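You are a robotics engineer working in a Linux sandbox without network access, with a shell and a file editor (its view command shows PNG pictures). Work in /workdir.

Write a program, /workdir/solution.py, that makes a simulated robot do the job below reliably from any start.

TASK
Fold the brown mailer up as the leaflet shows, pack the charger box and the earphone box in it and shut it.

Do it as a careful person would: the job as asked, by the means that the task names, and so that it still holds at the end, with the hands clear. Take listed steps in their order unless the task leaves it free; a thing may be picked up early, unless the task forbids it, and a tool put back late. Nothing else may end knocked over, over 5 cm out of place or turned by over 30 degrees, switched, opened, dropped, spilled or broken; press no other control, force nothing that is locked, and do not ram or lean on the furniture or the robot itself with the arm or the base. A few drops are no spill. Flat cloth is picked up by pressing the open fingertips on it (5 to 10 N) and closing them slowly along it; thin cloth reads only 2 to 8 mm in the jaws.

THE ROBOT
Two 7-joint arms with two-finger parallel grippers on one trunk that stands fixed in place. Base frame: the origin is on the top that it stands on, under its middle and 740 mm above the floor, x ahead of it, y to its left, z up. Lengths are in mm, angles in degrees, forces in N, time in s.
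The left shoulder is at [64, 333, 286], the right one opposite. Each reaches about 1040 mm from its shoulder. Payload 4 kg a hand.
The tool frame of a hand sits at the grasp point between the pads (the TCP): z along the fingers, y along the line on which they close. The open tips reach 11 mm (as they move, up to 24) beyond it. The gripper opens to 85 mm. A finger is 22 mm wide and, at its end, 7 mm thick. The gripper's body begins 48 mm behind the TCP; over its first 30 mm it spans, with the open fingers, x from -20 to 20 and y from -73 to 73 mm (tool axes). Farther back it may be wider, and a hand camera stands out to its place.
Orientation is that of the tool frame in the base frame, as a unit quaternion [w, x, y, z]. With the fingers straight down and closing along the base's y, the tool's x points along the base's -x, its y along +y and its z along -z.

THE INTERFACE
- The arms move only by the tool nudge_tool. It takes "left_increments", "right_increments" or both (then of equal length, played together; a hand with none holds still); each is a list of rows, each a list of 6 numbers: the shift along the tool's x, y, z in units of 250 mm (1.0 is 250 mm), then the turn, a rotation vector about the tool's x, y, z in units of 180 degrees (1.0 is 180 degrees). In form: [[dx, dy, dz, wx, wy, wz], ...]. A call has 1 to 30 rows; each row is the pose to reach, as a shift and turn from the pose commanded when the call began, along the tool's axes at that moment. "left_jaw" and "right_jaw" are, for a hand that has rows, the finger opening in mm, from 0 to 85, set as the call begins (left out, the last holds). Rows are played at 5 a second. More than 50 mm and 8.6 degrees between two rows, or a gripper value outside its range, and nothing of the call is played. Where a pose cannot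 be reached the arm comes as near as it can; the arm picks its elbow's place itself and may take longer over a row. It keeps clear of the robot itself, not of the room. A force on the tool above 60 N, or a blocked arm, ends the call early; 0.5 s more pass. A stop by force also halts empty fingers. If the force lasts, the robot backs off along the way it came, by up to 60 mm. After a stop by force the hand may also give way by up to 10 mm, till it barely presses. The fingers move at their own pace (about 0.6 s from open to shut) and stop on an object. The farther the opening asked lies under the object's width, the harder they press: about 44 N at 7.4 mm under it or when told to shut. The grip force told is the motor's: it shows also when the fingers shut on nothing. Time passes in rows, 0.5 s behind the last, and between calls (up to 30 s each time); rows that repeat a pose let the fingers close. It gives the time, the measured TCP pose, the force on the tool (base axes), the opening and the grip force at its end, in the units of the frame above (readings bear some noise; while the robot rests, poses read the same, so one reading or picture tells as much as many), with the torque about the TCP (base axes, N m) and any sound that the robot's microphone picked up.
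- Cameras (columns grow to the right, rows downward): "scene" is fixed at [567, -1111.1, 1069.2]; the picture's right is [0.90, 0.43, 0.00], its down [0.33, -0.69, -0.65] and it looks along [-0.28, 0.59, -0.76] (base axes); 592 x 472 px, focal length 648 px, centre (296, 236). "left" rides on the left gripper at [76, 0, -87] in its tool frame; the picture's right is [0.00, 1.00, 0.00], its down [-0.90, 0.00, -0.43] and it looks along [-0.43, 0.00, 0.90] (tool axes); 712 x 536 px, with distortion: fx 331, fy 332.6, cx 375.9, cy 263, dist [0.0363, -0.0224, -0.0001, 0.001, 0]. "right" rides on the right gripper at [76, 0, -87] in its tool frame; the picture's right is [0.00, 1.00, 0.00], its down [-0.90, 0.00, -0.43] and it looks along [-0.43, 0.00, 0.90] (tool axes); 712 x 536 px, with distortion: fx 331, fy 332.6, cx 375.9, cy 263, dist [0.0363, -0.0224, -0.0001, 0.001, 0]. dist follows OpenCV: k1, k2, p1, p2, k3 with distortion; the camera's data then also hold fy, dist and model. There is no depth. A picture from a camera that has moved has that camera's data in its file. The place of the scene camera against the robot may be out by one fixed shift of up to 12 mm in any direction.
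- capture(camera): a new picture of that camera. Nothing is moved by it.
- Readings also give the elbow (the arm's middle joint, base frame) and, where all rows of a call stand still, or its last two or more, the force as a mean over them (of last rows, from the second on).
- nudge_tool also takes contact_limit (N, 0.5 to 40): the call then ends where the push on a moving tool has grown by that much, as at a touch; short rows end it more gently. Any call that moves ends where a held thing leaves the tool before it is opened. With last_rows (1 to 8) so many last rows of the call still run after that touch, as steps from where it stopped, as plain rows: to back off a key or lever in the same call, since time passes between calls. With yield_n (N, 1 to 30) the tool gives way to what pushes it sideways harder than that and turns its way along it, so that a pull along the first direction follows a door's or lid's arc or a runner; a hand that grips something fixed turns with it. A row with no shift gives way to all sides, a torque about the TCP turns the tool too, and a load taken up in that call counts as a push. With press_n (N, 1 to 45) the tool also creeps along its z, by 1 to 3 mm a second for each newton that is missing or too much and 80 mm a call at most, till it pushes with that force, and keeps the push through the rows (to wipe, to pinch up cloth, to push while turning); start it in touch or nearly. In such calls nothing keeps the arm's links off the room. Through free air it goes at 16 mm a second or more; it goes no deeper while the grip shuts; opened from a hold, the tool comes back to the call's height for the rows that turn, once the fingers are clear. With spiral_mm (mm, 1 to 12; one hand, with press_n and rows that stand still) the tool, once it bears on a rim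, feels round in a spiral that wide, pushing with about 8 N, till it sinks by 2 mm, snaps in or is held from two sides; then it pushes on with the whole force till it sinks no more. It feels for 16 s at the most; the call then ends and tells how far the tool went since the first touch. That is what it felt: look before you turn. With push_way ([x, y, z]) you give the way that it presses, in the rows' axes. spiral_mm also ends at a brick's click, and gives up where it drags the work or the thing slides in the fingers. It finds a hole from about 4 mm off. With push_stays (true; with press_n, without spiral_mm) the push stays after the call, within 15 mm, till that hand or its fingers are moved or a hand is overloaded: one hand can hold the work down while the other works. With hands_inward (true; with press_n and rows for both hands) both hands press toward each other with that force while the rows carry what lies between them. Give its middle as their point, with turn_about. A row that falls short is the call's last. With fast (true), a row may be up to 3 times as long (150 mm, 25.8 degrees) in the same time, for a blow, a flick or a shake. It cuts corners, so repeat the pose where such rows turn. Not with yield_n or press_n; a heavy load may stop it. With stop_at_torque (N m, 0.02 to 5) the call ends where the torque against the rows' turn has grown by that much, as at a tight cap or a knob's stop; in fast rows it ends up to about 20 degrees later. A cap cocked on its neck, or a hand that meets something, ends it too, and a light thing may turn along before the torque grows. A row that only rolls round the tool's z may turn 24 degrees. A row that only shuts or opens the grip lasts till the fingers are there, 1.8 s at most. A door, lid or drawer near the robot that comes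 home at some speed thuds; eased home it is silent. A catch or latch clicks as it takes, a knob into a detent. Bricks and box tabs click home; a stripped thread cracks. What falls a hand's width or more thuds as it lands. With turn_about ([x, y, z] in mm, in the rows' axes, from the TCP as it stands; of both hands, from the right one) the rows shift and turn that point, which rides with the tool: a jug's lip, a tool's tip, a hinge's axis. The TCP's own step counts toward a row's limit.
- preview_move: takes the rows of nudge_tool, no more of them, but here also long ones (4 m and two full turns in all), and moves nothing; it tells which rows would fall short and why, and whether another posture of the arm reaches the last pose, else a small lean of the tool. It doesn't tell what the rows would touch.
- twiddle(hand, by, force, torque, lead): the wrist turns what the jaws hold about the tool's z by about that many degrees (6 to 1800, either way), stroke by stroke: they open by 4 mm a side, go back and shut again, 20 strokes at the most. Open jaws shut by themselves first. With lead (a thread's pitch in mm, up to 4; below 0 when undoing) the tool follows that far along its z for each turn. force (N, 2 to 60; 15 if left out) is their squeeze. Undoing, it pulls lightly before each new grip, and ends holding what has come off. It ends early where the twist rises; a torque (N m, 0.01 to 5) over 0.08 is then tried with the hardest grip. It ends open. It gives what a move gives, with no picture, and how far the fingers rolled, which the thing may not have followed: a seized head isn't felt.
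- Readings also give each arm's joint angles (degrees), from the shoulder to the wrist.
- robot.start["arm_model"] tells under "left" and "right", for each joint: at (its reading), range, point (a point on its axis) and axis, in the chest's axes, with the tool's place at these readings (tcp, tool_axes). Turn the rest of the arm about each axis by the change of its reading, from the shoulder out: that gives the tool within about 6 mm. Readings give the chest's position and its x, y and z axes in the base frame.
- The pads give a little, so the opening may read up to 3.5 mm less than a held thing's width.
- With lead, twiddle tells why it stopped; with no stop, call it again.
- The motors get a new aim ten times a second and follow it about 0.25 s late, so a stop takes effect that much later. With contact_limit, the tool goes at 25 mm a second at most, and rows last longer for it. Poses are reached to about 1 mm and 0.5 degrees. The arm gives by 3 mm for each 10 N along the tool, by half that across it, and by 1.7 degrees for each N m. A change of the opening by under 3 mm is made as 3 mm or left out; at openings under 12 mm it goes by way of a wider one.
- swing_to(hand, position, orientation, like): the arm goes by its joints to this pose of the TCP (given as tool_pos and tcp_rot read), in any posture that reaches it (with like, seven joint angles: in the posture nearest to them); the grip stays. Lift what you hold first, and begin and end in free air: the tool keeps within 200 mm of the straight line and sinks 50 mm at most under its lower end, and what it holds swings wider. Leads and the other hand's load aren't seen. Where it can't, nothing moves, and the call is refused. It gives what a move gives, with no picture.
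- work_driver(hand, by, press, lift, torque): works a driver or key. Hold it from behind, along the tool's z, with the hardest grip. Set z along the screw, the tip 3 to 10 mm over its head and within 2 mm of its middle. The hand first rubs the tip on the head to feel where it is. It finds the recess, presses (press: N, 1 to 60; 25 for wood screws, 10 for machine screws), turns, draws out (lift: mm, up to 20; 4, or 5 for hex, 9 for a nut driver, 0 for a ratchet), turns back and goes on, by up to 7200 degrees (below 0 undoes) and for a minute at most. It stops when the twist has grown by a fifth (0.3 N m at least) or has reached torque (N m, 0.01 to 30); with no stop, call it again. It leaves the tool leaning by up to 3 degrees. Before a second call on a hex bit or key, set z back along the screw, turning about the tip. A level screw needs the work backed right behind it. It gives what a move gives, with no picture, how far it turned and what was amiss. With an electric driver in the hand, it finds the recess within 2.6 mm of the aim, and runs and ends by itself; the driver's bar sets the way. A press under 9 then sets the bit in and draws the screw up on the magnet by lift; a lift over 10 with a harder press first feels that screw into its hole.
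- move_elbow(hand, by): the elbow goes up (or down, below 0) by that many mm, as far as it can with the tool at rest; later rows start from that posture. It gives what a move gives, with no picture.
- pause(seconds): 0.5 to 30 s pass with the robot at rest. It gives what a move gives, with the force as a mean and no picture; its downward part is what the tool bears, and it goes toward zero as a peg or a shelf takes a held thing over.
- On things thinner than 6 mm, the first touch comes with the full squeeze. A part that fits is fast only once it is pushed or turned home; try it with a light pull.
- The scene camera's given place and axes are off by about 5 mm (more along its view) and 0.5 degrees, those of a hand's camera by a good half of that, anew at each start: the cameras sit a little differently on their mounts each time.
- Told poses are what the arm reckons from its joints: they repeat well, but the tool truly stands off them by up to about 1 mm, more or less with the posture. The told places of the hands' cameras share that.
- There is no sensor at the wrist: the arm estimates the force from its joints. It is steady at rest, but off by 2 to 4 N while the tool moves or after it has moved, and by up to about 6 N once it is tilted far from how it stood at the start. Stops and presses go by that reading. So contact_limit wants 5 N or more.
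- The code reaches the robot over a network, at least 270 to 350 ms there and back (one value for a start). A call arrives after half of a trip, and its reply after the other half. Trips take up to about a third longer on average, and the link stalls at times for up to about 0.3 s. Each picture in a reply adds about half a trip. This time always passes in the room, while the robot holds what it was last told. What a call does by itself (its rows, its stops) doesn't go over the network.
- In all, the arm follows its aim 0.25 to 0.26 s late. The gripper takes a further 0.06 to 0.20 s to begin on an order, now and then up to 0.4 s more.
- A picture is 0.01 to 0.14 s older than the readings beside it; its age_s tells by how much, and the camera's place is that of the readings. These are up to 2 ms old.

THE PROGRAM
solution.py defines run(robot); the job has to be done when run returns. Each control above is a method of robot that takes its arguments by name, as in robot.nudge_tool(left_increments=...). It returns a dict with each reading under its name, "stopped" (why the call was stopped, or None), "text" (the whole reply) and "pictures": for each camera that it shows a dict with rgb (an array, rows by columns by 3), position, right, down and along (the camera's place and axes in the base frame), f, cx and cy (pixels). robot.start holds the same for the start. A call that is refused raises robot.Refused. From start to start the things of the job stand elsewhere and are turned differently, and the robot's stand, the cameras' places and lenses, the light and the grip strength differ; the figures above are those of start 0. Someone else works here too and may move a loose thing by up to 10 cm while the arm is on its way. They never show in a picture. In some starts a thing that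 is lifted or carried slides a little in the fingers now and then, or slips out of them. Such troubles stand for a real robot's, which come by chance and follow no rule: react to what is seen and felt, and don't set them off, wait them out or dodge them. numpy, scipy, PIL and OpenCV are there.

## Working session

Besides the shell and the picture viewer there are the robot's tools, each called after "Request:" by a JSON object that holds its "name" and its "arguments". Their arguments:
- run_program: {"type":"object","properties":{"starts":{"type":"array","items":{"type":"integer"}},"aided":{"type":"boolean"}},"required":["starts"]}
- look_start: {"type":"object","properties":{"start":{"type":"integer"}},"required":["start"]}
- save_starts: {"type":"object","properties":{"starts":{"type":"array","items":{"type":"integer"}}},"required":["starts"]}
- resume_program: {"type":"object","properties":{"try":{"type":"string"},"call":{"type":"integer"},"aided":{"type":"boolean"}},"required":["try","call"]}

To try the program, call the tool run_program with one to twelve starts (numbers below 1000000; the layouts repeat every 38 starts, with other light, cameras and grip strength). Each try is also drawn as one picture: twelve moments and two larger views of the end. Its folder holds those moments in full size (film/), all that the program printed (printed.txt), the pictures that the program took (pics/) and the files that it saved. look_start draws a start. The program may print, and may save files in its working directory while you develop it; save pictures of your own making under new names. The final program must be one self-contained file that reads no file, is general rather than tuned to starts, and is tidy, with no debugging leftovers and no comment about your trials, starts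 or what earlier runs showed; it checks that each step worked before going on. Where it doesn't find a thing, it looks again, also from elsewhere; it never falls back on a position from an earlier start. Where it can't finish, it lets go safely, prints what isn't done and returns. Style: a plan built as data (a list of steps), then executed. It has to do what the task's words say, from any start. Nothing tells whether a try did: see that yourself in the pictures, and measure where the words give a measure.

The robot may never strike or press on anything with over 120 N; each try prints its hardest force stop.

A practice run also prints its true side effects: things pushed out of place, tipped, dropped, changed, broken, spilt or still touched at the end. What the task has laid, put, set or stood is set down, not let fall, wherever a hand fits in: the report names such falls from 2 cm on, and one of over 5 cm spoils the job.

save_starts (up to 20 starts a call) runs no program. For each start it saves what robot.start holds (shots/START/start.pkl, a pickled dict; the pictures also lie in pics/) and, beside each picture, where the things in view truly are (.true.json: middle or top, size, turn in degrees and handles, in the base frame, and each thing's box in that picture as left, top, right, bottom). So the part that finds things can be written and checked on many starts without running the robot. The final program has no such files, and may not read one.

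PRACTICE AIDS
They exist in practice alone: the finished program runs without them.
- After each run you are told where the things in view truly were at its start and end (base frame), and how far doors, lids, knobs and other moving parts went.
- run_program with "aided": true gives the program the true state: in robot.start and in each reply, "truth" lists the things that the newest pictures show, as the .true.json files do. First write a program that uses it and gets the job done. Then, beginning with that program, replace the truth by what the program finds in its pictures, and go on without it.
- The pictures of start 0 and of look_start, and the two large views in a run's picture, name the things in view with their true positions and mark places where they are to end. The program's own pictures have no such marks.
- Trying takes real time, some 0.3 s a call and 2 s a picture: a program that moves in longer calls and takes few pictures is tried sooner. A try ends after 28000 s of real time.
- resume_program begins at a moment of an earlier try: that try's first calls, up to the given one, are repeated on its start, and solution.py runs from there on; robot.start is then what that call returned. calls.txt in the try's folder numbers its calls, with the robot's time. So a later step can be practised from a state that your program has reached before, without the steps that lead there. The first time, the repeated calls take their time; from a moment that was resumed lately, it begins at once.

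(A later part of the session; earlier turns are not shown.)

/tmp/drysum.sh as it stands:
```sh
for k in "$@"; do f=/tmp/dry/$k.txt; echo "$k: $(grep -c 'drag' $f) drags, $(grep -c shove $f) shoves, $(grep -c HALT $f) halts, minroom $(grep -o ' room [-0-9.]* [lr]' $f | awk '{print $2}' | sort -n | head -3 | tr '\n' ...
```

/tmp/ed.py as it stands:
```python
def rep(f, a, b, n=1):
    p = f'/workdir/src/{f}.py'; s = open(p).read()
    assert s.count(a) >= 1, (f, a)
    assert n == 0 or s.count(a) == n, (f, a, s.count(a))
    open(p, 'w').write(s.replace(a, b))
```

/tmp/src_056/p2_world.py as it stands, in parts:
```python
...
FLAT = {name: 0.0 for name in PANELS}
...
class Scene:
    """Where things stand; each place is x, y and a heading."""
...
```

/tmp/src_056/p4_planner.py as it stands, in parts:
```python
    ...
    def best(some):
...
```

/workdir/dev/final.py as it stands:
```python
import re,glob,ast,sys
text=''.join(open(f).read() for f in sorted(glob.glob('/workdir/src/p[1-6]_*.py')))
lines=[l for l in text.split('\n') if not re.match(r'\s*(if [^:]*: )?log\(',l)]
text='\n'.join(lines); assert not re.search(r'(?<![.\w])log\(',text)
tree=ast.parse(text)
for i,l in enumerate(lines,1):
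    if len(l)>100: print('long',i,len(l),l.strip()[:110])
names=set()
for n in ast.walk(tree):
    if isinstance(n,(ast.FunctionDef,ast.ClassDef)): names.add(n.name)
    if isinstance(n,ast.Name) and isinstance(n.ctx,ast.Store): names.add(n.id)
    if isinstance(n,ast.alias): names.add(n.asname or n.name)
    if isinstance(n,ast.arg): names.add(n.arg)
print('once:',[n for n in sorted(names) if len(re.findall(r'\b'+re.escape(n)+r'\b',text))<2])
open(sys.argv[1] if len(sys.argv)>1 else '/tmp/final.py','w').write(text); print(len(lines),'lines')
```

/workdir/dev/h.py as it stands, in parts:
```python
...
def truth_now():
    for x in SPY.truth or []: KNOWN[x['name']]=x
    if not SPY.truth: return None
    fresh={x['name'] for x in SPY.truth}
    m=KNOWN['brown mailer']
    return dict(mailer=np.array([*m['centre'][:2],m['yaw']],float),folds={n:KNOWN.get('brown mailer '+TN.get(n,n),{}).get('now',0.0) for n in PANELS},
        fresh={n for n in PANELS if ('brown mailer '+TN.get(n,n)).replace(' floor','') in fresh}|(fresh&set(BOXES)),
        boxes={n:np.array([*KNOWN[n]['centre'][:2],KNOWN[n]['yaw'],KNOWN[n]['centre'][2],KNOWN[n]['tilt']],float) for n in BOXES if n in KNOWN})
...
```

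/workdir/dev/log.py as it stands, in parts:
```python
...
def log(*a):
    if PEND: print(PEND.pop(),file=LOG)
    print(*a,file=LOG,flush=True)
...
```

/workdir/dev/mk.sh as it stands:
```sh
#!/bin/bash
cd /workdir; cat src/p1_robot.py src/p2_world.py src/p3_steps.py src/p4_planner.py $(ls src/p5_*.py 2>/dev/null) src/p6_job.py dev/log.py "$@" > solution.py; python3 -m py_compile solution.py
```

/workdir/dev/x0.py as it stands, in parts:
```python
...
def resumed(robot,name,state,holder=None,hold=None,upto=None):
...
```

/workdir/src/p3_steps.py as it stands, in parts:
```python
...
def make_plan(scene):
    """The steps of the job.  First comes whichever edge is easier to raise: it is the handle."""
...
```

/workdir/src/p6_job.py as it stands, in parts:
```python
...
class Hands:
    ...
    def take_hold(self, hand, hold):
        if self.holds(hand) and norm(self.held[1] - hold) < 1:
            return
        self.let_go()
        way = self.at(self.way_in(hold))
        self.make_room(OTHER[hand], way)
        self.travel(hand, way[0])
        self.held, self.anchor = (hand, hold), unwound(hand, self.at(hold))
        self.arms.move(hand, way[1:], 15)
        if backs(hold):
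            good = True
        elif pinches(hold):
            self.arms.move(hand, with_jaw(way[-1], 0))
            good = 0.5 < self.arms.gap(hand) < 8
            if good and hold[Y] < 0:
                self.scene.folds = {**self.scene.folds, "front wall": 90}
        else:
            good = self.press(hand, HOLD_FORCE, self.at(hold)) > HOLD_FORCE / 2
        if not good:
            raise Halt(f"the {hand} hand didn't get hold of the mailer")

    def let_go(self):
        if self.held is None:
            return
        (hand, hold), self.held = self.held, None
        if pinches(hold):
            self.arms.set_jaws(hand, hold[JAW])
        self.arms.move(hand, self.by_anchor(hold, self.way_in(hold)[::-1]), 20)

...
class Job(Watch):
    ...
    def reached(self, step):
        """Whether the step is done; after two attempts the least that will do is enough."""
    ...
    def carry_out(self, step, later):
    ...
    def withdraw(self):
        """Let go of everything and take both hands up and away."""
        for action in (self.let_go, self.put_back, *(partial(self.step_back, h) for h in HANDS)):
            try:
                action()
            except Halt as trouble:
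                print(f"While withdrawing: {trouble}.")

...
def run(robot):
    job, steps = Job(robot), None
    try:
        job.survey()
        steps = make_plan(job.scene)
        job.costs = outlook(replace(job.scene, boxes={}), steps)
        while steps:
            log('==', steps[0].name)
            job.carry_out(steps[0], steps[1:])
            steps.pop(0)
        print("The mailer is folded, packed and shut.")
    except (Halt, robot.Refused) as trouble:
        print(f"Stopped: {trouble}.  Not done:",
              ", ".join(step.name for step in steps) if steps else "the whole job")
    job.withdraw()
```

```bash
cd /workdir; /tmp/drysum.sh 0 14; tail -22 /tmp/dry/0.txt; tail -22 /tmp/dry/14.txt; cat dev/x4.py; ls runs | tail -30
```

```text
0: 3 drags, 0 shoves, 0 halts, minroom 12.9 13.2 16.7  | The mailer is folded, packed and shut.  845  132 END calls 269 pics 97
14: 3 drags, 0 shoves, 0 halts, minroom 12.9 13.0 16.5  | The mailer is folded, packed and shut.  877  163 END calls 286 pics 99
 651  128 == charger box
 654  128  room [-234.  -224.6 -245.9 -397.4 -408.5 -384.    21.2   15.6   28.    30.    29.    28. ]
 669  129    in hand [0. 0. 0. 0. 0. 0. 0.] [0. 0. 0. 0. 0. 0. 0.] 0.0
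 669  129  work
 686  129    view right [ 352.6 -354.8  102.1 -180.    21.2  -21.2   60. ] 7s
 695  129  work
 703  129    pushed
 710  129    view right [ 352.6 -354.8  102.1 -180.    21.2  -21.2    0. ] 7s
 711  129 == earphone box
 711  129  room [-308.  -324.8 -287.1  -82.7  -91.2  -75.8   30.    29.    28.  -156.4 -175.6 -132.7]
 728  131    in hand [0. 0. 0. 0. 0. 0. 0.] [0. 0. 0. 0. 0. 0. 0.] 0.0
 728  131  work
 746  132    view right [ 352.6 -354.8  102.1 -180.    21.2  -21.2   58. ] 7s
 747  132 == shut
 747  132    drag right [  0.  -56.5  26.    0.   24.    0.   34. ] [ 280. -320.   45.]
 765  132  room 25.4 right hold [50.  69.6 42.  90.  32.9 19.   0. ] way [ 40.   57.4 193.8   0.    0.    8.   60. ]
 782  132  work
 791  132    short 0.0
 814  132    pressed to -24.0
 833  132    view right [ 376.7 -354.4  127.7  150.    30.     0.     0. ] 4s
The mailer is folded, packed and shut.
 845  132 END calls 269 pics 97
 697  142    in hand [0. 0. 0. 0. 0. 0. 0.] [0. 0. 0. 0. 0. 0. 0.] 0.0
 697  142  work
 714  142    view right [ 352.6 -354.8  102.1 -180.    21.2  -21.2   60. ] 7s
 724  142  work
 731  142    pushed
 738  142    view right [ 352.6 -354.8  102.1 -180.    21.2  -21.2    0. ] 7s
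 740  142 == earphone box
 740  146    drag right [  0.  -56.5  26.    0.   24.    0.   34. ] [ 240. -120.   30.]
 762  146  room [-107.5 -113.8  -96.6   12.3   -5.4   28.   -50.3  -35.   -69.3 -290.1 -305.1 -271.8]
 762  152    route groped 10 29
 774  157    route groped 10 28
 788  162    in hand [0. 0. 0. 0. 0. 0. 0.] [0. 0. 0. 0. 0. 0. 0.] 0.0
 789  162  work
 800  163    view left [ 259.7 -130.3  199.1  -60.    10.6  -10.6   58. ] 1s
 802  163 == shut
 802  163  room 27.2 right hold [50.  69.6 42.  90.  32.9 19.   0. ] way [ 40.   57.4 193.8   0.    0.    8.   60. ]
 817  163  work
 827  163    short 0.0
 850  163    pressed to -24.0
 868  163    view right [ 275.4 -120.1  160.4  -30.    30.    -0.     0. ] 3s
The mailer is folded, packed and shut.
 877  163 END calls 286 pics 99
CASES={'052_start172':(420,435,'right',[50,69.6,42,90,32.9,19,0],(40,0,0),[-1.3,-.7,.1]),
       '052_start179':(None,437,'left',[-50,68.4,42,90,-19,32.9,0],(-40,14,180),[0,0,0])}
def case(robot):
    import glob,re
    t=robot.start['time_s']; best=None
    for name,c in CASES.items():
        for l in open('/workdir/runs/%s/log.txt'%name):
            m=re.match(r'  #(\d+) (\d+)s',l)
            if m and int(m[1])==c[1]+1 and (best is None or abs(int(m[2])-t-1.5)<best[0]): best=abs(int(m[2])-t-1.5),name
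    name=best[1]; c=CASES[name]
    st=max(int(re.findall(r'\d+',f)[-1]) for f in glob.glob('/workdir/runs/%s/state_*.pkl'%name))
    J,S=resumed(robot,name,st,None,None,1)
    [SPY.capture(camera=x) for x in ('scene',)]; SPY.pause(seconds=0.5)
    J.scene.mailer=truth_now()['mailer']+c[5]
    hand=c[2]; J.held=OTHER[hand],np.array(c[3],float); J.anchor=unwound(OTHER[hand],J.at(J.held[1]))
    log(name,J.scene.mailer)
    return J,hand,c[4]
def state(J,hand,tag=''):
    T=truth_now(); m=J.arms.measured(hand); loc=to_local(T['mailer'],m[:3]); f=turned(J.arms.force(hand),-T['mailer'][2]); F=T['folds']
    ax=hand_axes(m); g=J.arms.gap(hand); tips=[to_local(T['mailer'],m[:3]+ax[2]*shortfall(g)+s*ax[1]*g/2) for s in (1,-1)]; tips.sort(key=lambda p:p[1])
    L=F['lid']+F['back wall']-90; tot=L+F['flap']
    cr=np.array([56.5-109.5*sin(L),64.4+109.5*cos(L)]); tip=cr+56*np.array([-sin(tot),cos(tot)])
    log('      ',tag,'M',to_local(J.scene.mailer,np.r_[T['mailer'][:2],0])[:2],'%.1f'%wrap(T['mailer'][2]-J.scene.mailer[2]),'front',tips[0][1:],'rear',tips[1][1:],'g%.0f'%g,'f',f,round(J.arms.force(hand)[2],1),'L=%.1f T=%.1f F=%.1f Lw=%.0f Rw=%.0f'%(L,F['flap'],F['front wall'],F['left wing'],F['right wing']),'flap tip',tip)
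def way_of(step,want):
    k=list(itertools.product((-40, 0, 40), (-14, 0, 14), (0, 180))).index(want); return step.ways[k]
def run(robot):
    J,hand,want=case(robot); w=way_of(shut_step(),want)
    J.arms.move(hand,J.at(w[0].keys),25); J.arms.move(hand,J.at(w[1].keys[:-2]),10); state(J,hand)
    fine(J,hand,w[1].keys[-2:],10,2); log('closing')
    fine(J,hand,w[2].keys,7,1)
051_start161
051_start166
051_start167
051_start168
051_start169
051_start170
051_start171
052_start172
052_start173
052_start174
052_start176
052_start177
052_start178
052_start179
052_start180
052_start182
052_start183
053_start172
054_start172
055_start172
056_start185
056_start186
056_start187
056_start189
056_start191
056_start193
056_start199
056_start204
056_start209
056_start210
```

```bash
cd /workdir; cat dev/log.py; cat dev/h.py dev/na.py; for r in 185 204 193; do echo $r; grep -n "== charger" -B3 -A3 runs/056_start$r/log.txt | cut -c1-200; ls runs/056_start$r | grep state | tr '\n' ' '; done
```

```text
# ---- dev logging
import time as _time
np.set_printoptions(precision=1, suppress=True, linewidth=220)
LOG=open('log.txt','w')
PEND=[]
def log(*a):
    if PEND: print(PEND.pop(),file=LOG)
    print(*a,file=LOG,flush=True)
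_play=Arms.play
def _logged(self,paths,*a,**k):
    r=_play(self,paths,*a,**k)
    if "robot's body" in self.reading['text']:
        B={h:posture(h,self.measured(h))[0] for h in HANDS}; G=norm(B['left'][:,None]-B['right'])-RADII[:,None]-RADII
        log('   BODY mutual',G.min(),np.unravel_index(G.argmin(),G.shape),'stand',[stand_gap(B[h]) for h in HANDS],[(self.measured(h),np.array(self.reading[h+'_joint angles']),B[h][ELBOW]-self.reading[h+'_elbow']) for h in HANDS])
    if PEND:
        for h in paths:
            if norm(self.lag(h))>1.4: PEND[0]+=' lag%s'%np.round(self.lag(h),1)
        print(PEND.pop(),file=LOG,flush=True)
    return r
Arms.play=_logged
SH={'right inner wall':'Ri','right wall top':'Rt','right outer wall':'Ro','right front ear':'Rfe','right back ear':'Rbe','right lid wing':'Rw','left inner wall':'Li','left wall top':'Lt','left outer wall':'Lo','left front ear':'Lfe','left back ear':'Lbe','left lid wing':'Lw','front wall':'F','back wall':'B','lid':'Lid','tuck flap':'T'}
def tstr(r):
    out=[]
    for x in sorted(r.get('truth',[]) or [],key=lambda x:SH.get(x['name'][13:],'')):
        n=x['name']
        if n=='brown mailer': out.append('M%d,%d,%d y%d t%d'%(*x['centre'],x['yaw'],x['tilt']))
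        elif n[13:] in SH and abs(x['now'])>=1: out.append('%s=%d'%(SH[n[13:]],x['now']))
    return ' '.join(out)
class Spy:
    def __init__(s,r): s.r=r; s.start=r.start; s.Refused=r.Refused; s.n=0; s.truth=r.start.get('truth')
    def __getattr__(s,name):
        f=getattr(s.r,name)
        def call(**k):
            r=f(**k); s.n+=1
            if r.get('truth'): s.truth=r['truth']
            if name=='swing_to': log('   SWING',k['hand'],np.array(k['like']),'->',np.array(r[k['hand']+'_joint angles']),np.array(r[k['hand']+'_tool_pos'])-k['position'],r['time_s'],r['stopped'])
            if name in('nudge_tool','pause','move_elbow'):
                hs=[h for h in HANDS if h+'_increments' in k]
                fs=' '.join('%s[%d %d %d]'%(h[0],*r[h+'_contact_force']) for h in HANDS)
                extra=[l for l in r['text'].split('\n') if 'reach' in l or 'short' in l]
                if PEND: print(PEND.pop(),file=LOG,flush=True)
                PEND.append(' '.join(map(str,('  #%d %.0fs'%(s.n,r['time_s']),name[:5],''.join(h[0].upper()+str(len(k[h+'_increments']))+' g%.1f'%r[h+'_finger_gap'] for h in hs),fs,tstr(r),r['stopped'] or '',r.get('sound') or '',*extra))))
            return r
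        return call

# ---- dev harness: logs vision against truth, substitutes truth where ASSIST says so
import pickle as _pk, traceback as _tb
ASSIST=globals().get('ASSIST',True)
REC={'caps':{},'calls':[]}
TN={'flap':'tuck flap','left wing':'left lid wing','right wing':'right lid wing'}
SHORT={n:SH.get(TN.get(n,n),n) for n in PANELS}
KNOWN={}
def truth_now():
    for x in SPY.truth or []: KNOWN[x['name']]=x
    if not SPY.truth: return None
    fresh={x['name'] for x in SPY.truth}
    m=KNOWN['brown mailer']
    return dict(mailer=np.array([*m['centre'][:2],m['yaw']],float),folds={n:KNOWN.get('brown mailer '+TN.get(n,n),{}).get('now',0.0) for n in PANELS},
        fresh={n for n in PANELS if ('brown mailer '+TN.get(n,n)).replace(' floor','') in fresh}|(fresh&set(BOXES)),
        boxes={n:np.array([*KNOWN[n]['centre'][:2],KNOWN[n]['yaw'],KNOWN[n]['centre'][2],KNOWN[n]['tilt']],float) for n in BOXES if n in KNOWN})
def wrapm(cls,name,f):
    old=getattr(cls,name); setattr(cls,name,lambda self,*a,**k:f(old,self,*a,**k))
def _views(old,E,reply):
    vs=old(E,reply)
    for v in vs:
        v.id=(SPY.n,v.camera); REC['caps'][v.id]=dict(reading={k:x for k,x in E.arms.reading.items() if k not in('pictures','truth')},truth=truth_now()); REC['greys']=E.greys
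    return vs
wrapm(Eyes,'views_of',_views)
def _rec(J,kind,views,**k):
    REC['calls'].append(dict(kind=kind,step=getattr(J,'now',''),views=[v.id for v in views],scene=_pk.loads(_pk.dumps(J.scene.__dict__)),flaws=dict(J.eyes.flaws),truth=truth_now(),**k)); REC['greys']=J.eyes.greys
    _pk.dump(REC,open('rec.pkl','wb'))
def _see(old,J,views,*a,**k):
    _rec(J,'see',views,args=a,kw=k); t=_time.process_time(); sc=J.scene
    try: fit=old(J,views,*a,**k)
    except Halt: raise
    except Exception:
        if not ASSIST: raise
        log(_tb.format_exc()); fit=None
    T=truth_now(); head='   see %s %.1fs %s'%([v.id[0] for v in views],_time.process_time()-t,fit and '%.2f n%d lead%d'%(fit.share(),len(fit.met),min(fit.lead,99)))
    if T is None:
        log(head,sc.mailer,' '.join('%s=%d'%(SHORT[n],x) for n,x in sc.folds.items() if abs(x)>3)); return fit
    e=sc.mailer-T['mailer']; e[2]=wrap(e[2]); bad={n:(sc.folds[n],T['folds'][n]) for n in T['fresh']&set(PANELS) if abs(sc.folds[n]-T['folds'][n])>5}
    log(head,'err',e,' '.join('%s %d/%d'%(SHORT[n],*x) for n,x in bad.items()))
    if ASSIST:
        if fit is None or norm(e[:2])>4 or abs(e[2])>3: log('   SUBST place'); sc.mailer=sc.mailer-e
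        sc.folds={**sc.folds,**{n:x[1] for n,x in bad.items()}}
        if fit is None: fit=Fit(np.r_[sc.mailer,list(sc.folds.values())],np.zeros(30),np.ones(99),99)
    return fit
wrapm(Watch,'see_mailer',_see)
_find_box=find_box
def find_box(views,name,centre,reach,allowed,rise=0.0):
    _rec(JOB,'box',views,name=name,centre=centre,reach=reach,rise=rise)
    p=_find_box(views,name,centre,reach,allowed); T=truth_now()
    if T and name in T['boxes']:
        b=T['boxes'][name]; e=None if p is None else np.r_[p[:2]-b[:2],wrap(2*(p[2]-b[2]))/2]
        log('   found',name,p,'err',e,'z,tilt',b[3:],'in mailer',to_local(T['mailer'],b[:3]*[1,1,0])[:2])
        there=name in T['fresh'] and norm(b[:2]-centre[:2])<reach and allowed(b[None,:3])[0]
        if ASSIST and there and (e is None or norm(e[:2])>4 or abs(e[2])>5): log('   SUBST box'); p=b[:3].copy()
    else: log('   found',name,p,None if p is None or not rise else to_local(JOB.scene.mailer,p*[1,1,0]))
    return p
_find_packed=find_packed
def find_packed(views,name,mailer,others):
    _rec(JOB,'packed',views,name=name); T=truth_now()
    if T and name in T['boxes']: log('   truly',to_local(T['mailer'],T['boxes'][name][:3]*[1,1,0])[:2],T['boxes'][name][3:])
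    return _find_packed(views,name,mailer,others)
def _carry(old,J,goal):
    g,views=old(J,goal); T=truth_now(); hand,name=J.carried[:2]; _rec(J,'held',views,hand=hand,name=name,grip=g,pose=J.arms.measured(hand))
    if T and name in T['boxes']:
        ax,og=Held(name,J.arms.measured(hand)).frame(g); b=T['boxes'][name]; log('   held err',og+ax[2]*BOXES[name][2]/2-b[[0,1,3]],'tilt',b[4])
    return g,views
wrapm(Job,'carry',_carry)
def _co(old,J,step,later):
    J.now=step.name; _pk.dump(dict(scene=J.scene.__dict__,flaws=J.eyes.flaws,greys=J.eyes.greys,held=J.held,anchor=J.anchor,told=J.arms.told,steps=[s.name for s in (step,*later)]),open('state_%d.pkl'%SPY.n,'wb'))
    if not hasattr(J,'dumped'): J.dumped=1; _pk.dump({k:np.float32(v) for k,v in J.costs.items()},open('costs.pkl','wb'))
    log('   at call',SPY.n); old(J,step,later)
wrapm(Job,'carry_out',_co)
def _vf(old,J,h,*a):
    p=old(J,h,*a); log('   view',h,p); return p
wrapm(Watch,'view_from',_vf)
def _init(old,J,r):
    global JOB; JOB=J; old(J,r)
wrapm(Job,'__init__',_init)
_run=run
def run(robot):
    global SPY; SPY=Spy(robot)
    try: _run(SPY)
    except Exception: log(_tb.format_exc()); print(_tb.format_exc()[-600:])
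    log('END',truth_now())
ASSIST=False
185
371-  #328 784s nudge L3 g0.0 l[1 1 1] r[-2 0 0] M240,-319,2 y90 t0 B=89 F=90 Lbe=89 Lfe=89 Li=88 Lo=89 Lt=90 Ri=86 Ro=89 Rt=93 Rw=91 T=43  
372-   view left [ 167.7 -203.6  221.2    0.3    0.1   14.8    0. ]
373-   see [329, 330] 0.8s 0.69 n425 lead29 err [0.1 0.4 0. ] 
374:== charger box
375-   at call 330
376-   drag right [  0.  -56.5  26.    0.   24.    0.   34. ] [ 200. -120.   30.]
377-  #331 791s nudge R1 g34.1 l[1 1 1] r[-2 0 0] M240,-319,2 y90 t0 B=89 F=90 Lbe=89 Lfe=89 Li=88 Lo=89 Lt=90 Ri=86 Ro=89 Rt=93 Rw=91 T=43  
state_113.pkl state_128.pkl state_158.pkl state_170.pkl state_19.pkl state_193.pkl state_218.pkl state_241.pkl state_252.pkl state_276.pkl state_299.pkl state_314.pkl state_330.pkl state_378.pkl state_399.pkl state_57.pkl state_92.pkl 204
446-  #385 924s nudge L9 g0.0 l[0 0 -1] r[0 0 0] M278,-316,2 y90 t0 B=89 F=89 Lfe=89 Li=85 Lid=-1 Lo=89 Lt=93 Lw=90 Rfe=89 Ri=86 Rt=93 Rw=92 T=44   lag[-1.2  0.5  0.7]
447-   view left [ 204.9 -203.7  220.5   -0.1   -0.2   14.9    0. ]
448-   see [386, 387] 0.6s 0.72 n426 lead26 err [-2.  -1.6 -0.2] Rfe 81/89
449:== charger box
450-   at call 387
451-  #388 927s nudge R1 g33.8 l[0 1 -1] r[0 0 0] M278,-316,2 y90 t0 B=89 F=89 Lbe=89 Lfe=89 Li=85 Lo=89 Lt=93 Lw=90 Rfe=89 Ri=86 Rw=92 T=44  
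452-  #389 929s nudge R6 g33.8 l[0 1 -1] r[0 0 -1] M278,-316,2 y90 t0 B=89 F=89 Lbe=89 Lfe=89 Li=85 Lid=-1 Lo=89 Lt=93 Lw=90 Rt=93 Rw=92 T=44  
state_110.pkl state_143.pkl state_165.pkl state_18.pkl state_188.pkl state_207.pkl state_218.pkl state_258.pkl state_283.pkl state_301.pkl state_312.pkl state_337.pkl state_360.pkl state_371.pkl state_387.pkl state_409.pkl 193
410-  #362 851s nudge L9 g0.0 l[0 0 0] r[0 0 -1] M278,-320,2 y90 t0 B=89 F=90 Lfe=89 Li=85 Lid=-1 Lo=89 Lt=93 Lw=91 Rfe=89 Ri=85 Ro=89 Rt=94 Rw=92 T=43   lag[0.4 1.3 1.2]
411-   view left [ 202.6 -206.3  220.4    0.1   -0.    14.7    0. ]
412-   see [363, 364] 0.6s 0.71 n449 lead23 err [-2.9 -0.8  0. ] Rfe 83/89 T 22/43
413:== charger box
414-   at call 364
415-   drag right [  0.  -56.5  26.    0.   24.    0.   34. ] [ 240. -120.   15.]
416-  #365 858s nudge R1 g34.0 l[1 0 0] r[0 0 -1] M278,-319,2 y90 t0 B=89 F=90 Lbe=89 Lfe=89 Li=85 Lid=-1 Lo=89 Lt=93 Lw=91 Rfe=89 Ri=85 Rt=94 Rw=92 T=43  
state_119.pkl state_141.pkl state_165.pkl state_183.pkl state_194.pkl state_233.pkl state_24.pkl state_258.pkl state_277.pkl state_289.pkl state_313.pkl state_337.pkl state_348.pkl state_364.pkl state_406.pkl state_428.pkl state_88.pkl 
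```

```bash
cd /workdir; cp -r src /tmp/src_057; exec 2>&1; python3 - <<'E'
exec(open('/tmp/ed.py').read())
rep('p6_job','''    except (Halt, robot.Refused) as trouble:
        print(f"Stopped''','''    except Exception as trouble:        # whatever it is, the hands have to come away
        print(f"Stopped''')
rep('p6_job','''        self.let_go()
        hand, strokes = (self.get_beside''','''        self.let_go()
        if self.reached(step):
            return
        hand, strokes = (self.get_beside''')
E
cat > dev/x6.py <<'E'

CASES={'056_start185':330,'056_start204':387,'056_start193':364}
def run(robot):
    import re
    t=robot.start['time_s']; best=None
    for name,c in CASES.items():
        for l in open('/workdir/runs/%s/log.txt'%name):
            m=re.match(r'  #(\d+) (\d+)s',l)
            if m and int(m[1])==c-2 and (best is None or abs(int(m[2])-t+1.5)<best[0]): best=abs(int(m[2])-t+1.5),name
    name=best[1]; J,S=resumed(robot,name,CASES[name],None,None,1); log(name)
    steps={s.name:s for s in make_plan(Scene(**{**S['scene'],'folds':FLAT}))}; steps=[steps[n] for n in S['steps']]
    J.arms.told=S['told']
    try:
        while steps:
            log('==',steps[0].name); J.carry_out(steps[0],steps[1:]); steps.pop(0)
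        print('done')
    except Exception: log(_tb.format_exc()); print(_tb.format_exc()[-600:])
    J.withdraw(); log('END',truth_now())
E
dev/mk.sh dev/na.py dev/h.py dev/x0.py dev/x6.py; head -3 runs/056_start185/calls.txt
```

```text
1 4.8 s nudge_tool
2 9.2 s nudge_tool
3 9.6 s capture
```

Request:
{"name": "resume_program", "arguments": {"try": "056_start185", "call": 330, "aided": true}}

```text
start 185: the program ran to its end; ended at 1086 s after 109 calls; force stops 0; side effects: none; picture: runs/057_start185/film.png
truly, at the start (base frame, mm): brown mailer middle [217.0, 165.0, 2.0], turned 112.0 degrees; charger box middle [16.0, -195.0, 10.0], turned -147.0 degrees; brown mailer inside top [214.0, 164.0, 3.0], turned 112.0 degrees; earphone box middle [14.0, 470.0, 9.0], turned -54.0 degrees; brown mailer left front ear middle [343.0, 87.0, 2.0], turned to -0.0 degrees (shut 90.0, open 0.0); brown mailer left wall top middle [279.0, 13.0, 2.0], turned to 0.0 degrees (shut 90.0, open 0.0); brown mailer left inner wall middle [292.0, -19.0, 2.0], turned to 0.0 degrees (shut 90.0, open 0.0); brown mailer left outer wall middle [266.0, 45.0, 2.0], turned to -0.0 degrees (shut 90.0, open 0.0); brown mailer front wall middle [299.0, 198.0, 2.0], turned to 0.0 degrees (shut 90.0, open 0.0); brown mailer left back ear middle [182.0, 22.0, 2.0], turned to 0.0 degrees (shut 90.0, open 0.0); brown mailer back wall middle [136.0, 132.0, 2.0], turned to -0.0 degrees (shut 90.0, open 0.0); brown mailer left lid wing middle [97.0, -3.0, 2.0], turned to 0.0 degrees (shut 90.0, open 0.0); brown mailer right front ear middle [252.0, 309.0, 2.0], turned to -0.0 degrees (shut 90.0, open 0.0); brown mailer right outer wall middle [168.0, 286.0, 2.0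], turned to -0.0 degrees (shut 90.0, open 0.0); brown mailer lid middle [56.0, 100.0, 2.0], turned to -0.0 degrees (shut 90.0, open 0.0); brown mailer right back ear middle [92.0, 244.0, 2.0], turned to 0.0 degrees (shut 90.0, open 0.0)
truly, at the end (base frame, mm): brown mailer middle [205.0, -129.0, 2.0], turned 28.0 degrees; brown mailer front wall middle [233.0, -179.0, 33.0], turned to 89.3 degrees (shut 90.0, open 0.0); brown mailer tuck flap middle [231.0, -176.0, 32.0], turned to 88.2 degrees (shut 90.0, open 0.0); brown mailer lid middle [205.0, -129.0, 62.0], turned to 91.4 degrees (shut 90.0, open 0.0); brown mailer right back ear middle [274.0, -56.0, 31.0], turned to 89.5 degrees (shut 90.0, open 0.0); brown mailer right wall top middle [289.0, -84.0, 64.0], turned to 92.7 degrees (shut 90.0, open 0.0); brown mailer left lid wing middle [129.0, -169.0, 39.0], turned to 91.7 degrees (shut 90.0, open 0.0); brown mailer left inner wall middle [125.0, -173.0, 33.0], turned to 88.8 degrees (shut 90.0, open 0.0); brown mailer left outer wall middle [119.0, -176.0, 33.0], turned to 89.6 degrees (shut 90.0, open 0.0); brown mailer right outer wall middle [292.0, -82.0, 33.0], turned to 89.6 degrees (shut 90.0, open 0.0); brown mailer right lid wing middle [281.0, -87.0, 39.0], turned to 90.9 degrees (shut 90.0, open 0.0); brown mailer right inner wall middle [286.0, -85.0, 33.0], turned to 86.6 degrees (shut 90.0, open 0.0); brown mailer back wall middle [179.0, -80.0, 33.0], turned to 91.0 degrees (shut 90.0, open 0.0)
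truly, parts that move: brown mailer left front ear turns from 90 (shut) to 0 (open) degrees: -0 at the start, -33.3 to 157.3 on the way, 89.5 at the end; brown mailer left wall top turns from 90 (shut) to 0 (open) degrees: 0 at the start, 0 to 98.5 on the way, 90.6 at the end; brown mailer left inner wall turns from 90 (shut) to 0 (open) degrees: 0 at the start, 0 to 109.4 on the way, 88.8 at the end; brown mailer left outer wall turns from 90 (shut) to 0 (open) degrees: -0 at the start, -0.2 to 90 on the way, 89.6 at the end; brown mailer front wall turns from 90 (shut) to 0 (open) degrees: 0 at the start, 0 to 148.2 on the way, 89.3 at the end; brown mailer left back ear turns from 90 (shut) to 0 (open) degrees: 0 at the start, -65.5 to 158.9 on the way, 89.5 at the end; brown mailer back wall turns from 90 (shut) to 0 (open) degrees: -0 at the start, -0.1 to 158.2 on the way, 91 at the end; brown mailer left lid wing turns from 90 (shut) to 0 (open) degrees: 0 at the start, -1.5 to 154.6 on the way, 91.7 at the end
done
```

```bash
cd /workdir; grep -v "^  #" runs/057_start185/log.txt | cut -c1-200 | head -60; grep -n "work" -A14 runs/057_start185/log.txt | cut -c1-150 | sed 's/B=.*T=/T=/' | head -70
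```

```text
056_start185
== charger box
   at call 0
   drag right [  0.  -56.5  26.    0.   24.    0.   34. ] [ 200. -120.   30.]
   see [10, 11] 0.1s 0.67 n299 lead99 err [ 1.2 -1.8 -0.1] Rfe 78/89
 room [-26.1 -33.4 -26.3 -25.2 -33.1 -13.5 -38.9 -38.8 -40.1 -76.  -65.6 -86.4]
   route groped 10 22
   parks charger box left [  0.   0.   5. 180.  12.   0.  74.] [ 240. -320.   60.]
   box charger box [132.  91. 115. 104. 132.  89.  91.  77.  70.  85.  75.  67.  44.  55.  46.  50.  56.  40.] 0.75 [0.3 0.3 0.5]
   found charger box [  15.  -196.2   33. ] err [-1.  -1.2  0. ] z,tilt [10.  0.] in mailer [-197.7   27.5]
   route groped 10 18
   SWING right [-90.5   7.7   0.   93.5  -9.8  79.1  91.4] -> [-79.5  10.    0.5  92.2   0.1  78.   79.6] [-0.2  0.  -0.4] 860.5 None
   in hand [-0.7  0.7  2.6 -0.2  0.5  0.1  0. ] [0.4 0.4 1.  0.5 1.2 0.9 0. ] 0.73
   held err [-1.6 -0.5 -0.9] tilt 0.0
HALT the charger box couldn't be taken where it lay
   view left [ 283.5 -139.3  209.5   90.2   29.8   -0.1   74. ]
   see [30, 31] 0.1s 0.63 n509 lead99 err [-1.2 -3.7 -0.6] Rfe 78/89
 room [ 21.5   6.5  28.  -57.8 -70.7 -42.2 -42.9 -42.9 -43.  -91.4 -86.9 -93.9]
   box charger box [122.  77. 122. 105. 109.  81.  59.  60.  42.  54.  54.  47.  31.  36.  31.  31.  31.  35.] 0.7 [0.3 0.3 0.5]
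   found charger box [ 238.9 -318.7   60.1] err [-2.1  0.3  0.1] z,tilt [10.  0.] in mailer [ -64.9 -192.3]
   in hand [-0.   0.1  3.4  0.2 -0.5  0.   0. ] [0.9 0.4 0.7 0.6 0.5 0.8 0. ] 0.91
   held err [-1.3  1.3 -2.7] tilt 0.0
   see [38, 39] 0.1s 0.68 n371 lead99 err [-0.1 -0.8 -0.4] Rfe 78/89
 work
   view left [276.9 -99.5 179.5 -60.1  30.1  -0.   60. ]
   see [46, 47] 0.1s 0.66 n516 lead99 err [-1.8  0.1  0.4] Rfe 78/89
   truly [22.7  5.4] [13.  0.]
   packed charger box [25.3  3.7 89.6] 0.71
   see [49, 50] 0.1s 0.66 n452 lead99 err [-1.6 -0.4 -0. ] 
 work
   view left [275.8 -97.2 182.6 -60.1  30.   -0.1   0. ]
   see [55, 56] 0.1s 0.66 n509 lead99 err [-1.8  0.2  0.4] Lw 97/91 Rfe 78/89
   truly [45.5  4.9] [13.  0.]
   packed charger box [46.6  0.5 89.6] 0.71
== earphone box
   at call 56
 room [  21.     5.9   28.    21.     5.9   28.  -326.8 -325.4 -328.9 -374.1 -378.6 -368.9]
   box earphone box [124.  86. 124. 113. 107.  90.  31.  32.  47.  34.  31.  50.  28.  34.  29.  28.  29.  30.] 0.72 [0.3 0.3 0.7]
   found earphone box [239.8 718.7   0.5] err [-0.2 -2.3  0.5] z,tilt [9. 0.] in mailer [453.8 708. ]
   in hand [ 3.8  0.1  3.5  0.  -0.3  0.   0. ] [1.4 0.5 1.  0.8 0.6 0.9 0. ] 0.9
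   held err [-0.4  0.3 -3.1] tilt 0.0
   see [68, 69] 0.1s 0.65 n392 lead99 err [-1.4 -0.5 -0.4] Rfe 78/89
 work
   view left [ 231.4 -177.2  188.3   89.7   10.7  -10.8   58. ]
   see [77, 78] 0.1s 0.65 n473 lead99 err [-1.5 -3.9 -0.6] Rfe 78/89
   truly [-26.7   9.7] [12.  0.]
   packed earphone box [-24.4  13.7  90.6] 0.75
== shut
   at call 78
 room 26.3 right hold [50.  69.6 42.  90.  32.9 19.   0. ] way [ 40.   57.4 193.8   0.    0.    8.   60. ]
   SWING right [ 18.2   0.1   0.  117.    0.1  62.8   1.6] -> [-67.4   1.3 -85.9 117.1   1.   62.7   1. ] [ 0.2 -0.6  0.1] 1007.5 None
   see [86, 87, 88] 0.1s 0.72 n394 lead99 err [0.7 0.3 0.4] 
 work
   short 6.0
   short -1.8
   pressed to -3.8
   view right [ 235.2 -147.2  161.   -59.9   21.1  -21.4    0. ]
   see [104, 105] 1.1s 0.72 n438 lead93 err [-0.8 -1.   0.8] Rfe 78/89
   SWING right [-23.8  -0.2   0.  117.3   0.4  63.    3.5] -> [-108.5    1.5  -87.8  117.     1.8   62.9   -0.3] [0.  1.  0.5] 1085.5 None
END {'mailer': array([ 205., -129.,   28.]), 'folds': {'floor': 0.0, 'front wall': 89.3, 'back wall': 91.0, 'lid': 91.4, 'flap': 88.2, 'left front ear': 89.5, 'left back ear': 89.5, 'left wing': 91.7,
53: work
54-  #40 899s nudge L5 g52.0 l[2 0 1] r[-1 0 0] M201,-120,2 y30 t0 T=43  
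55-  #41 903s nudge L13 g52.0 l[1 0 1] r[-1 0 0] M201,-119,2 y30 t0 B=89 F=90 Lfe=89 Li=88 Lid=-1 Lo=89 Lt=90 Rfe=89 Ri=86 Ro=89 Rt=93 Rw=91  
56-  #42 904s nudge L1 g60.1 l[2 0 2] r[-1 0 0] M201,-119,2 y30 t0 B=89 F=90 Lfe=89 Li=88 Lid=-1 Lo=89 Lt=90 Rfe=89 Ri=86 Ro=89 Rt=93 Rw=91  
57-  #43 906s nudge L3 g60.1 l[1 1 -1] r[-1 0 0] M201,-119,2 y30 t0 B=89 F=90 Lfe=89 Li=88 Lid=-1 Lo=89 Lt=90 Rfe=89 Ri=86 Ro=89 Rt=93 Rw=91  
58-  #44 908s nudge L7 g60.1 l[1 0 1] r[-1 0 0] M201,-119,2 y30 t0 T=43  
59-  #45 910s nudge L5 g60.1 l[1 1 1] r[-1 0 0] M201,-119,2 y30 t0 T=43   lag[0.2 0.
60-   view left [276.9 -99.5 179.5 -60.1  30.1  -0.   60. ]
61-   see [46, 47] 0.1s 0.66 n516 lead99 err [-1.8  0.1  0.4] Rfe 78/89
62-   truly [22.7  5.4] [13.  0.]
63-   packed charger box [25.3  3.7 89.6] 0.71
64-  #48 915s nudge L9 g0.0 l[1 1 1] r[-1 0 0] M201,-119,2 y30 t0 T=43  
65-   see [49, 50] 0.1s 0.66 n452 lead99 err [-1.6 -0.4 -0. ] 
66: work
67-  #51 918s nudge L5 g0.0 l[2 0 2] r[-1 0 0] M201,-119,2 y30 t0 B=89 F=90 Lbe=89 Lfe=89 Li=88 Lid=-1 Lo=89 Lt=90 Lw=91 Ri=86 Rt=93 Rw=91  
68-  #52 921s nudge L12 g0.0 l[2 0 1] r[-1 0 0] M201,-119,2 y30 t0 B=89 F=90 Lbe=89 Lfe=89 Li=88 Lid=-1 Lo=89 Lt=90 Rfe=89 Ri=86 Ro=89 Rt=93  
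69-  #53 924s nudge L7 g0.0 l[2 1 0] r[-1 0 0] M201,-119,2 y30 t0 F=90 Lfe=89 Li=88 Lid=-1 Lt=90 Lw=91 Rfe=89 Ri=86 Ro=89 Rt=93 Rw=91 T=43  
70-  #54 926s nudge L6 g0.0 l[1 0 1] r[-1 0 0] M201,-119,2 y30 t0 T=43  
71-   view left [275.8 -97.2 182.6 -60.1  30.   -0.1   0. ]
72-   see [55, 56] 0.1s 0.66 n509 lead99 err [-1.8  0.2  0.4] Lw 97/91 Rfe 78/89
73-   truly [45.5  4.9] [13.  0.]
74-   packed charger box [46.6  0.5 89.6] 0.71
75-== earphone box
76-   at call 56
77- room [  21.     5.9   28.    21.     5.9   28.  -326.8 -325.4 -328.9 -374.1 -378.6 -368.9]
78-  #57 937s nudge L26 g74.4 l[0 0 1] r[-1 0 0] M201,-119,2 y30 t0 Lid=-1 Rw=91  
79-  #58 942s nudge L18 g74.4 l[1 -1 2] r[-1 0 0] M201,-119,2 y30 t0   lag[ 0.2 -0.6 -1.5]
80-  #59 944s move_  l[1 0 2] r[-1 0 0] M201,-119,2 y30 t0   left hand out of reach, approached as far as the arm can: row 1
--
93: work
94-  #70 974s nudge L5 g48.9 l[2 0 1] r[-1 0 0] M201,-119,2 y30 t0 T=43  
95-  #71 977s nudge L13 g48.9 l[1 0 2] r[-1 0 0] M201,-119,2 y30 t0 B=89 F=90 Lbe=89 Lfe=89 Li=88 Lid=-1 Lo=89 Lt=90 Rfe=89 Ri=86 Ro=89 Rt=93  
96-  #72 978s nudge L1 g57.7 l[1 0 2] r[-1 0 0] M201,-119,2 y30 t0 B=89 F=90 Lbe=89 Lfe=89 Li=88 Lid=-1 Lo=89 Lt=90 Rfe=89 Ri=86 Ro=89 Rt=93  
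97-  #73 980s nudge L3 g57.7 l[1 0 0] r[-1 0 0] M201,-119,2 y30 t0 B=89 F=90 Lbe=89 Lfe=89 Li=88 Lid=-1 Lo=89 Lt=90 Rfe=89 Ri=86 Ro=89 Rt=93  
98-  #74 982s nudge L7 g57.7 l[1 0 1] r[-1 0 0] M201,-119,2 y30 t0 T=43  
99-  #75 987s nudge L20 g57.7 l[1 0 1] r[-1 0 0] M201,-119,2 y30 t0 F=90 Lfe=89 Li=88 Lid=-1 Lo=89 Lt=90 Rfe=89 Ri=86 Ro=89 Rt=93 Rw=91 T=43  
100-  #76 988s nudge L1 g57.7 l[1 0 1] r[-1 0 0] M201,-119,2 y30 t0 F=90 Lfe=89 Li=88 Lid=-1 Lo=89 Lt=90 Rfe=89 Ri=86 Ro=89 Rt=93 Rw=91 T=43  
101-   view left [ 231.4 -177.2  188.3   89.7   10.7  -10.8   58. ]
102-   see [77, 78] 0.1s 0.65 n473 lead99 err [-1.5 -3.9 -0.6] Rfe 78/89
103-   truly [-26.7   9.7] [12.  0.]
104-   packed earphone box [-24.4  13.7  90.6] 0.75
105-== shut
106-   at call 78
107- room 26.3 right hold [50.  69.6 42.  90.  32.9 19.   0. ] way [ 40.   57.4 193.8   0.    0.    8.   60. ]
--
116: work
117-  #89 1017s nudge R3 g60.1 l[0 2 0] r[-2 0 0] M202,-121,2 y29 t0 T=43  
118-  #90 1022s nudge R20 g60.8 l[-1 4 0] r[0 -3 4] M200,-119,2 y30 t0 T=119  
119-  #91 1026s nudge R9 g62.9 l[0 2 0] r[-4 1 16] M204,-126,2 y29 t0 T=96   lag[ 1.8 -4.1
120-   short 6.0
121-  #92 1026s nudge R1 g60.1 l[0 2 0] r[-3 1 11] M206,-128,2 y29 t0 T=88   lag[ 1.4 -3.7
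122-   short -1.8
123-  #93 1035s pause  l[0 2 0] r[-3 1 12] M206,-128,2 y29 t0 T=88  
124-  #94 1038s nudge R7 g59.3 l[0 2 0] r[-3 0 0] M206,-128,2 y29 t0 T=88   lag[ 0.3 -1.6 
125-  #95 1040s nudge R2 g0.0 l[0 2 0] r[-2 0 1] M206,-128,2 y29 t0 T=88  
126-  #96 1043s nudge R11 g0.0 l[0 2 0] r[-1 0 1] M206,-128,2 y29 t0 T=88   lag[ 0.7 -1.2 
127-  #97 1044s nudge R2 g0.0 l[0 2 0] r[0 -2 3] M206,-128,2 y29 t0 T=88   lag[ 0.1 -1.6 -
128-  #98 1045s nudge R2 g0.0 l[0 2 0] r[0 -1 12] M206,-128,2 y29 t0 T=88   lag[-0.4 -2.8 
129-  #99 1046s nudge R2 g0.0 l[0 2 0] r[-1 -1 24] M206,-128,2 y29 t0 T=88   lag[-1.2 -3.7
130-   pressed to -3.8
```

```bash
cd /workdir; python3 dev/final.py /workdir/solution.py && python3 -m py_compile solution.py && cp solution.py /tmp/final_058.py && rm -rf /tmp/src_058 && cp -r src /tmp/src_058; grep -n "open(\|truth\|pickle" solution.py
```

```text
once: ['run']
2665 lines
```

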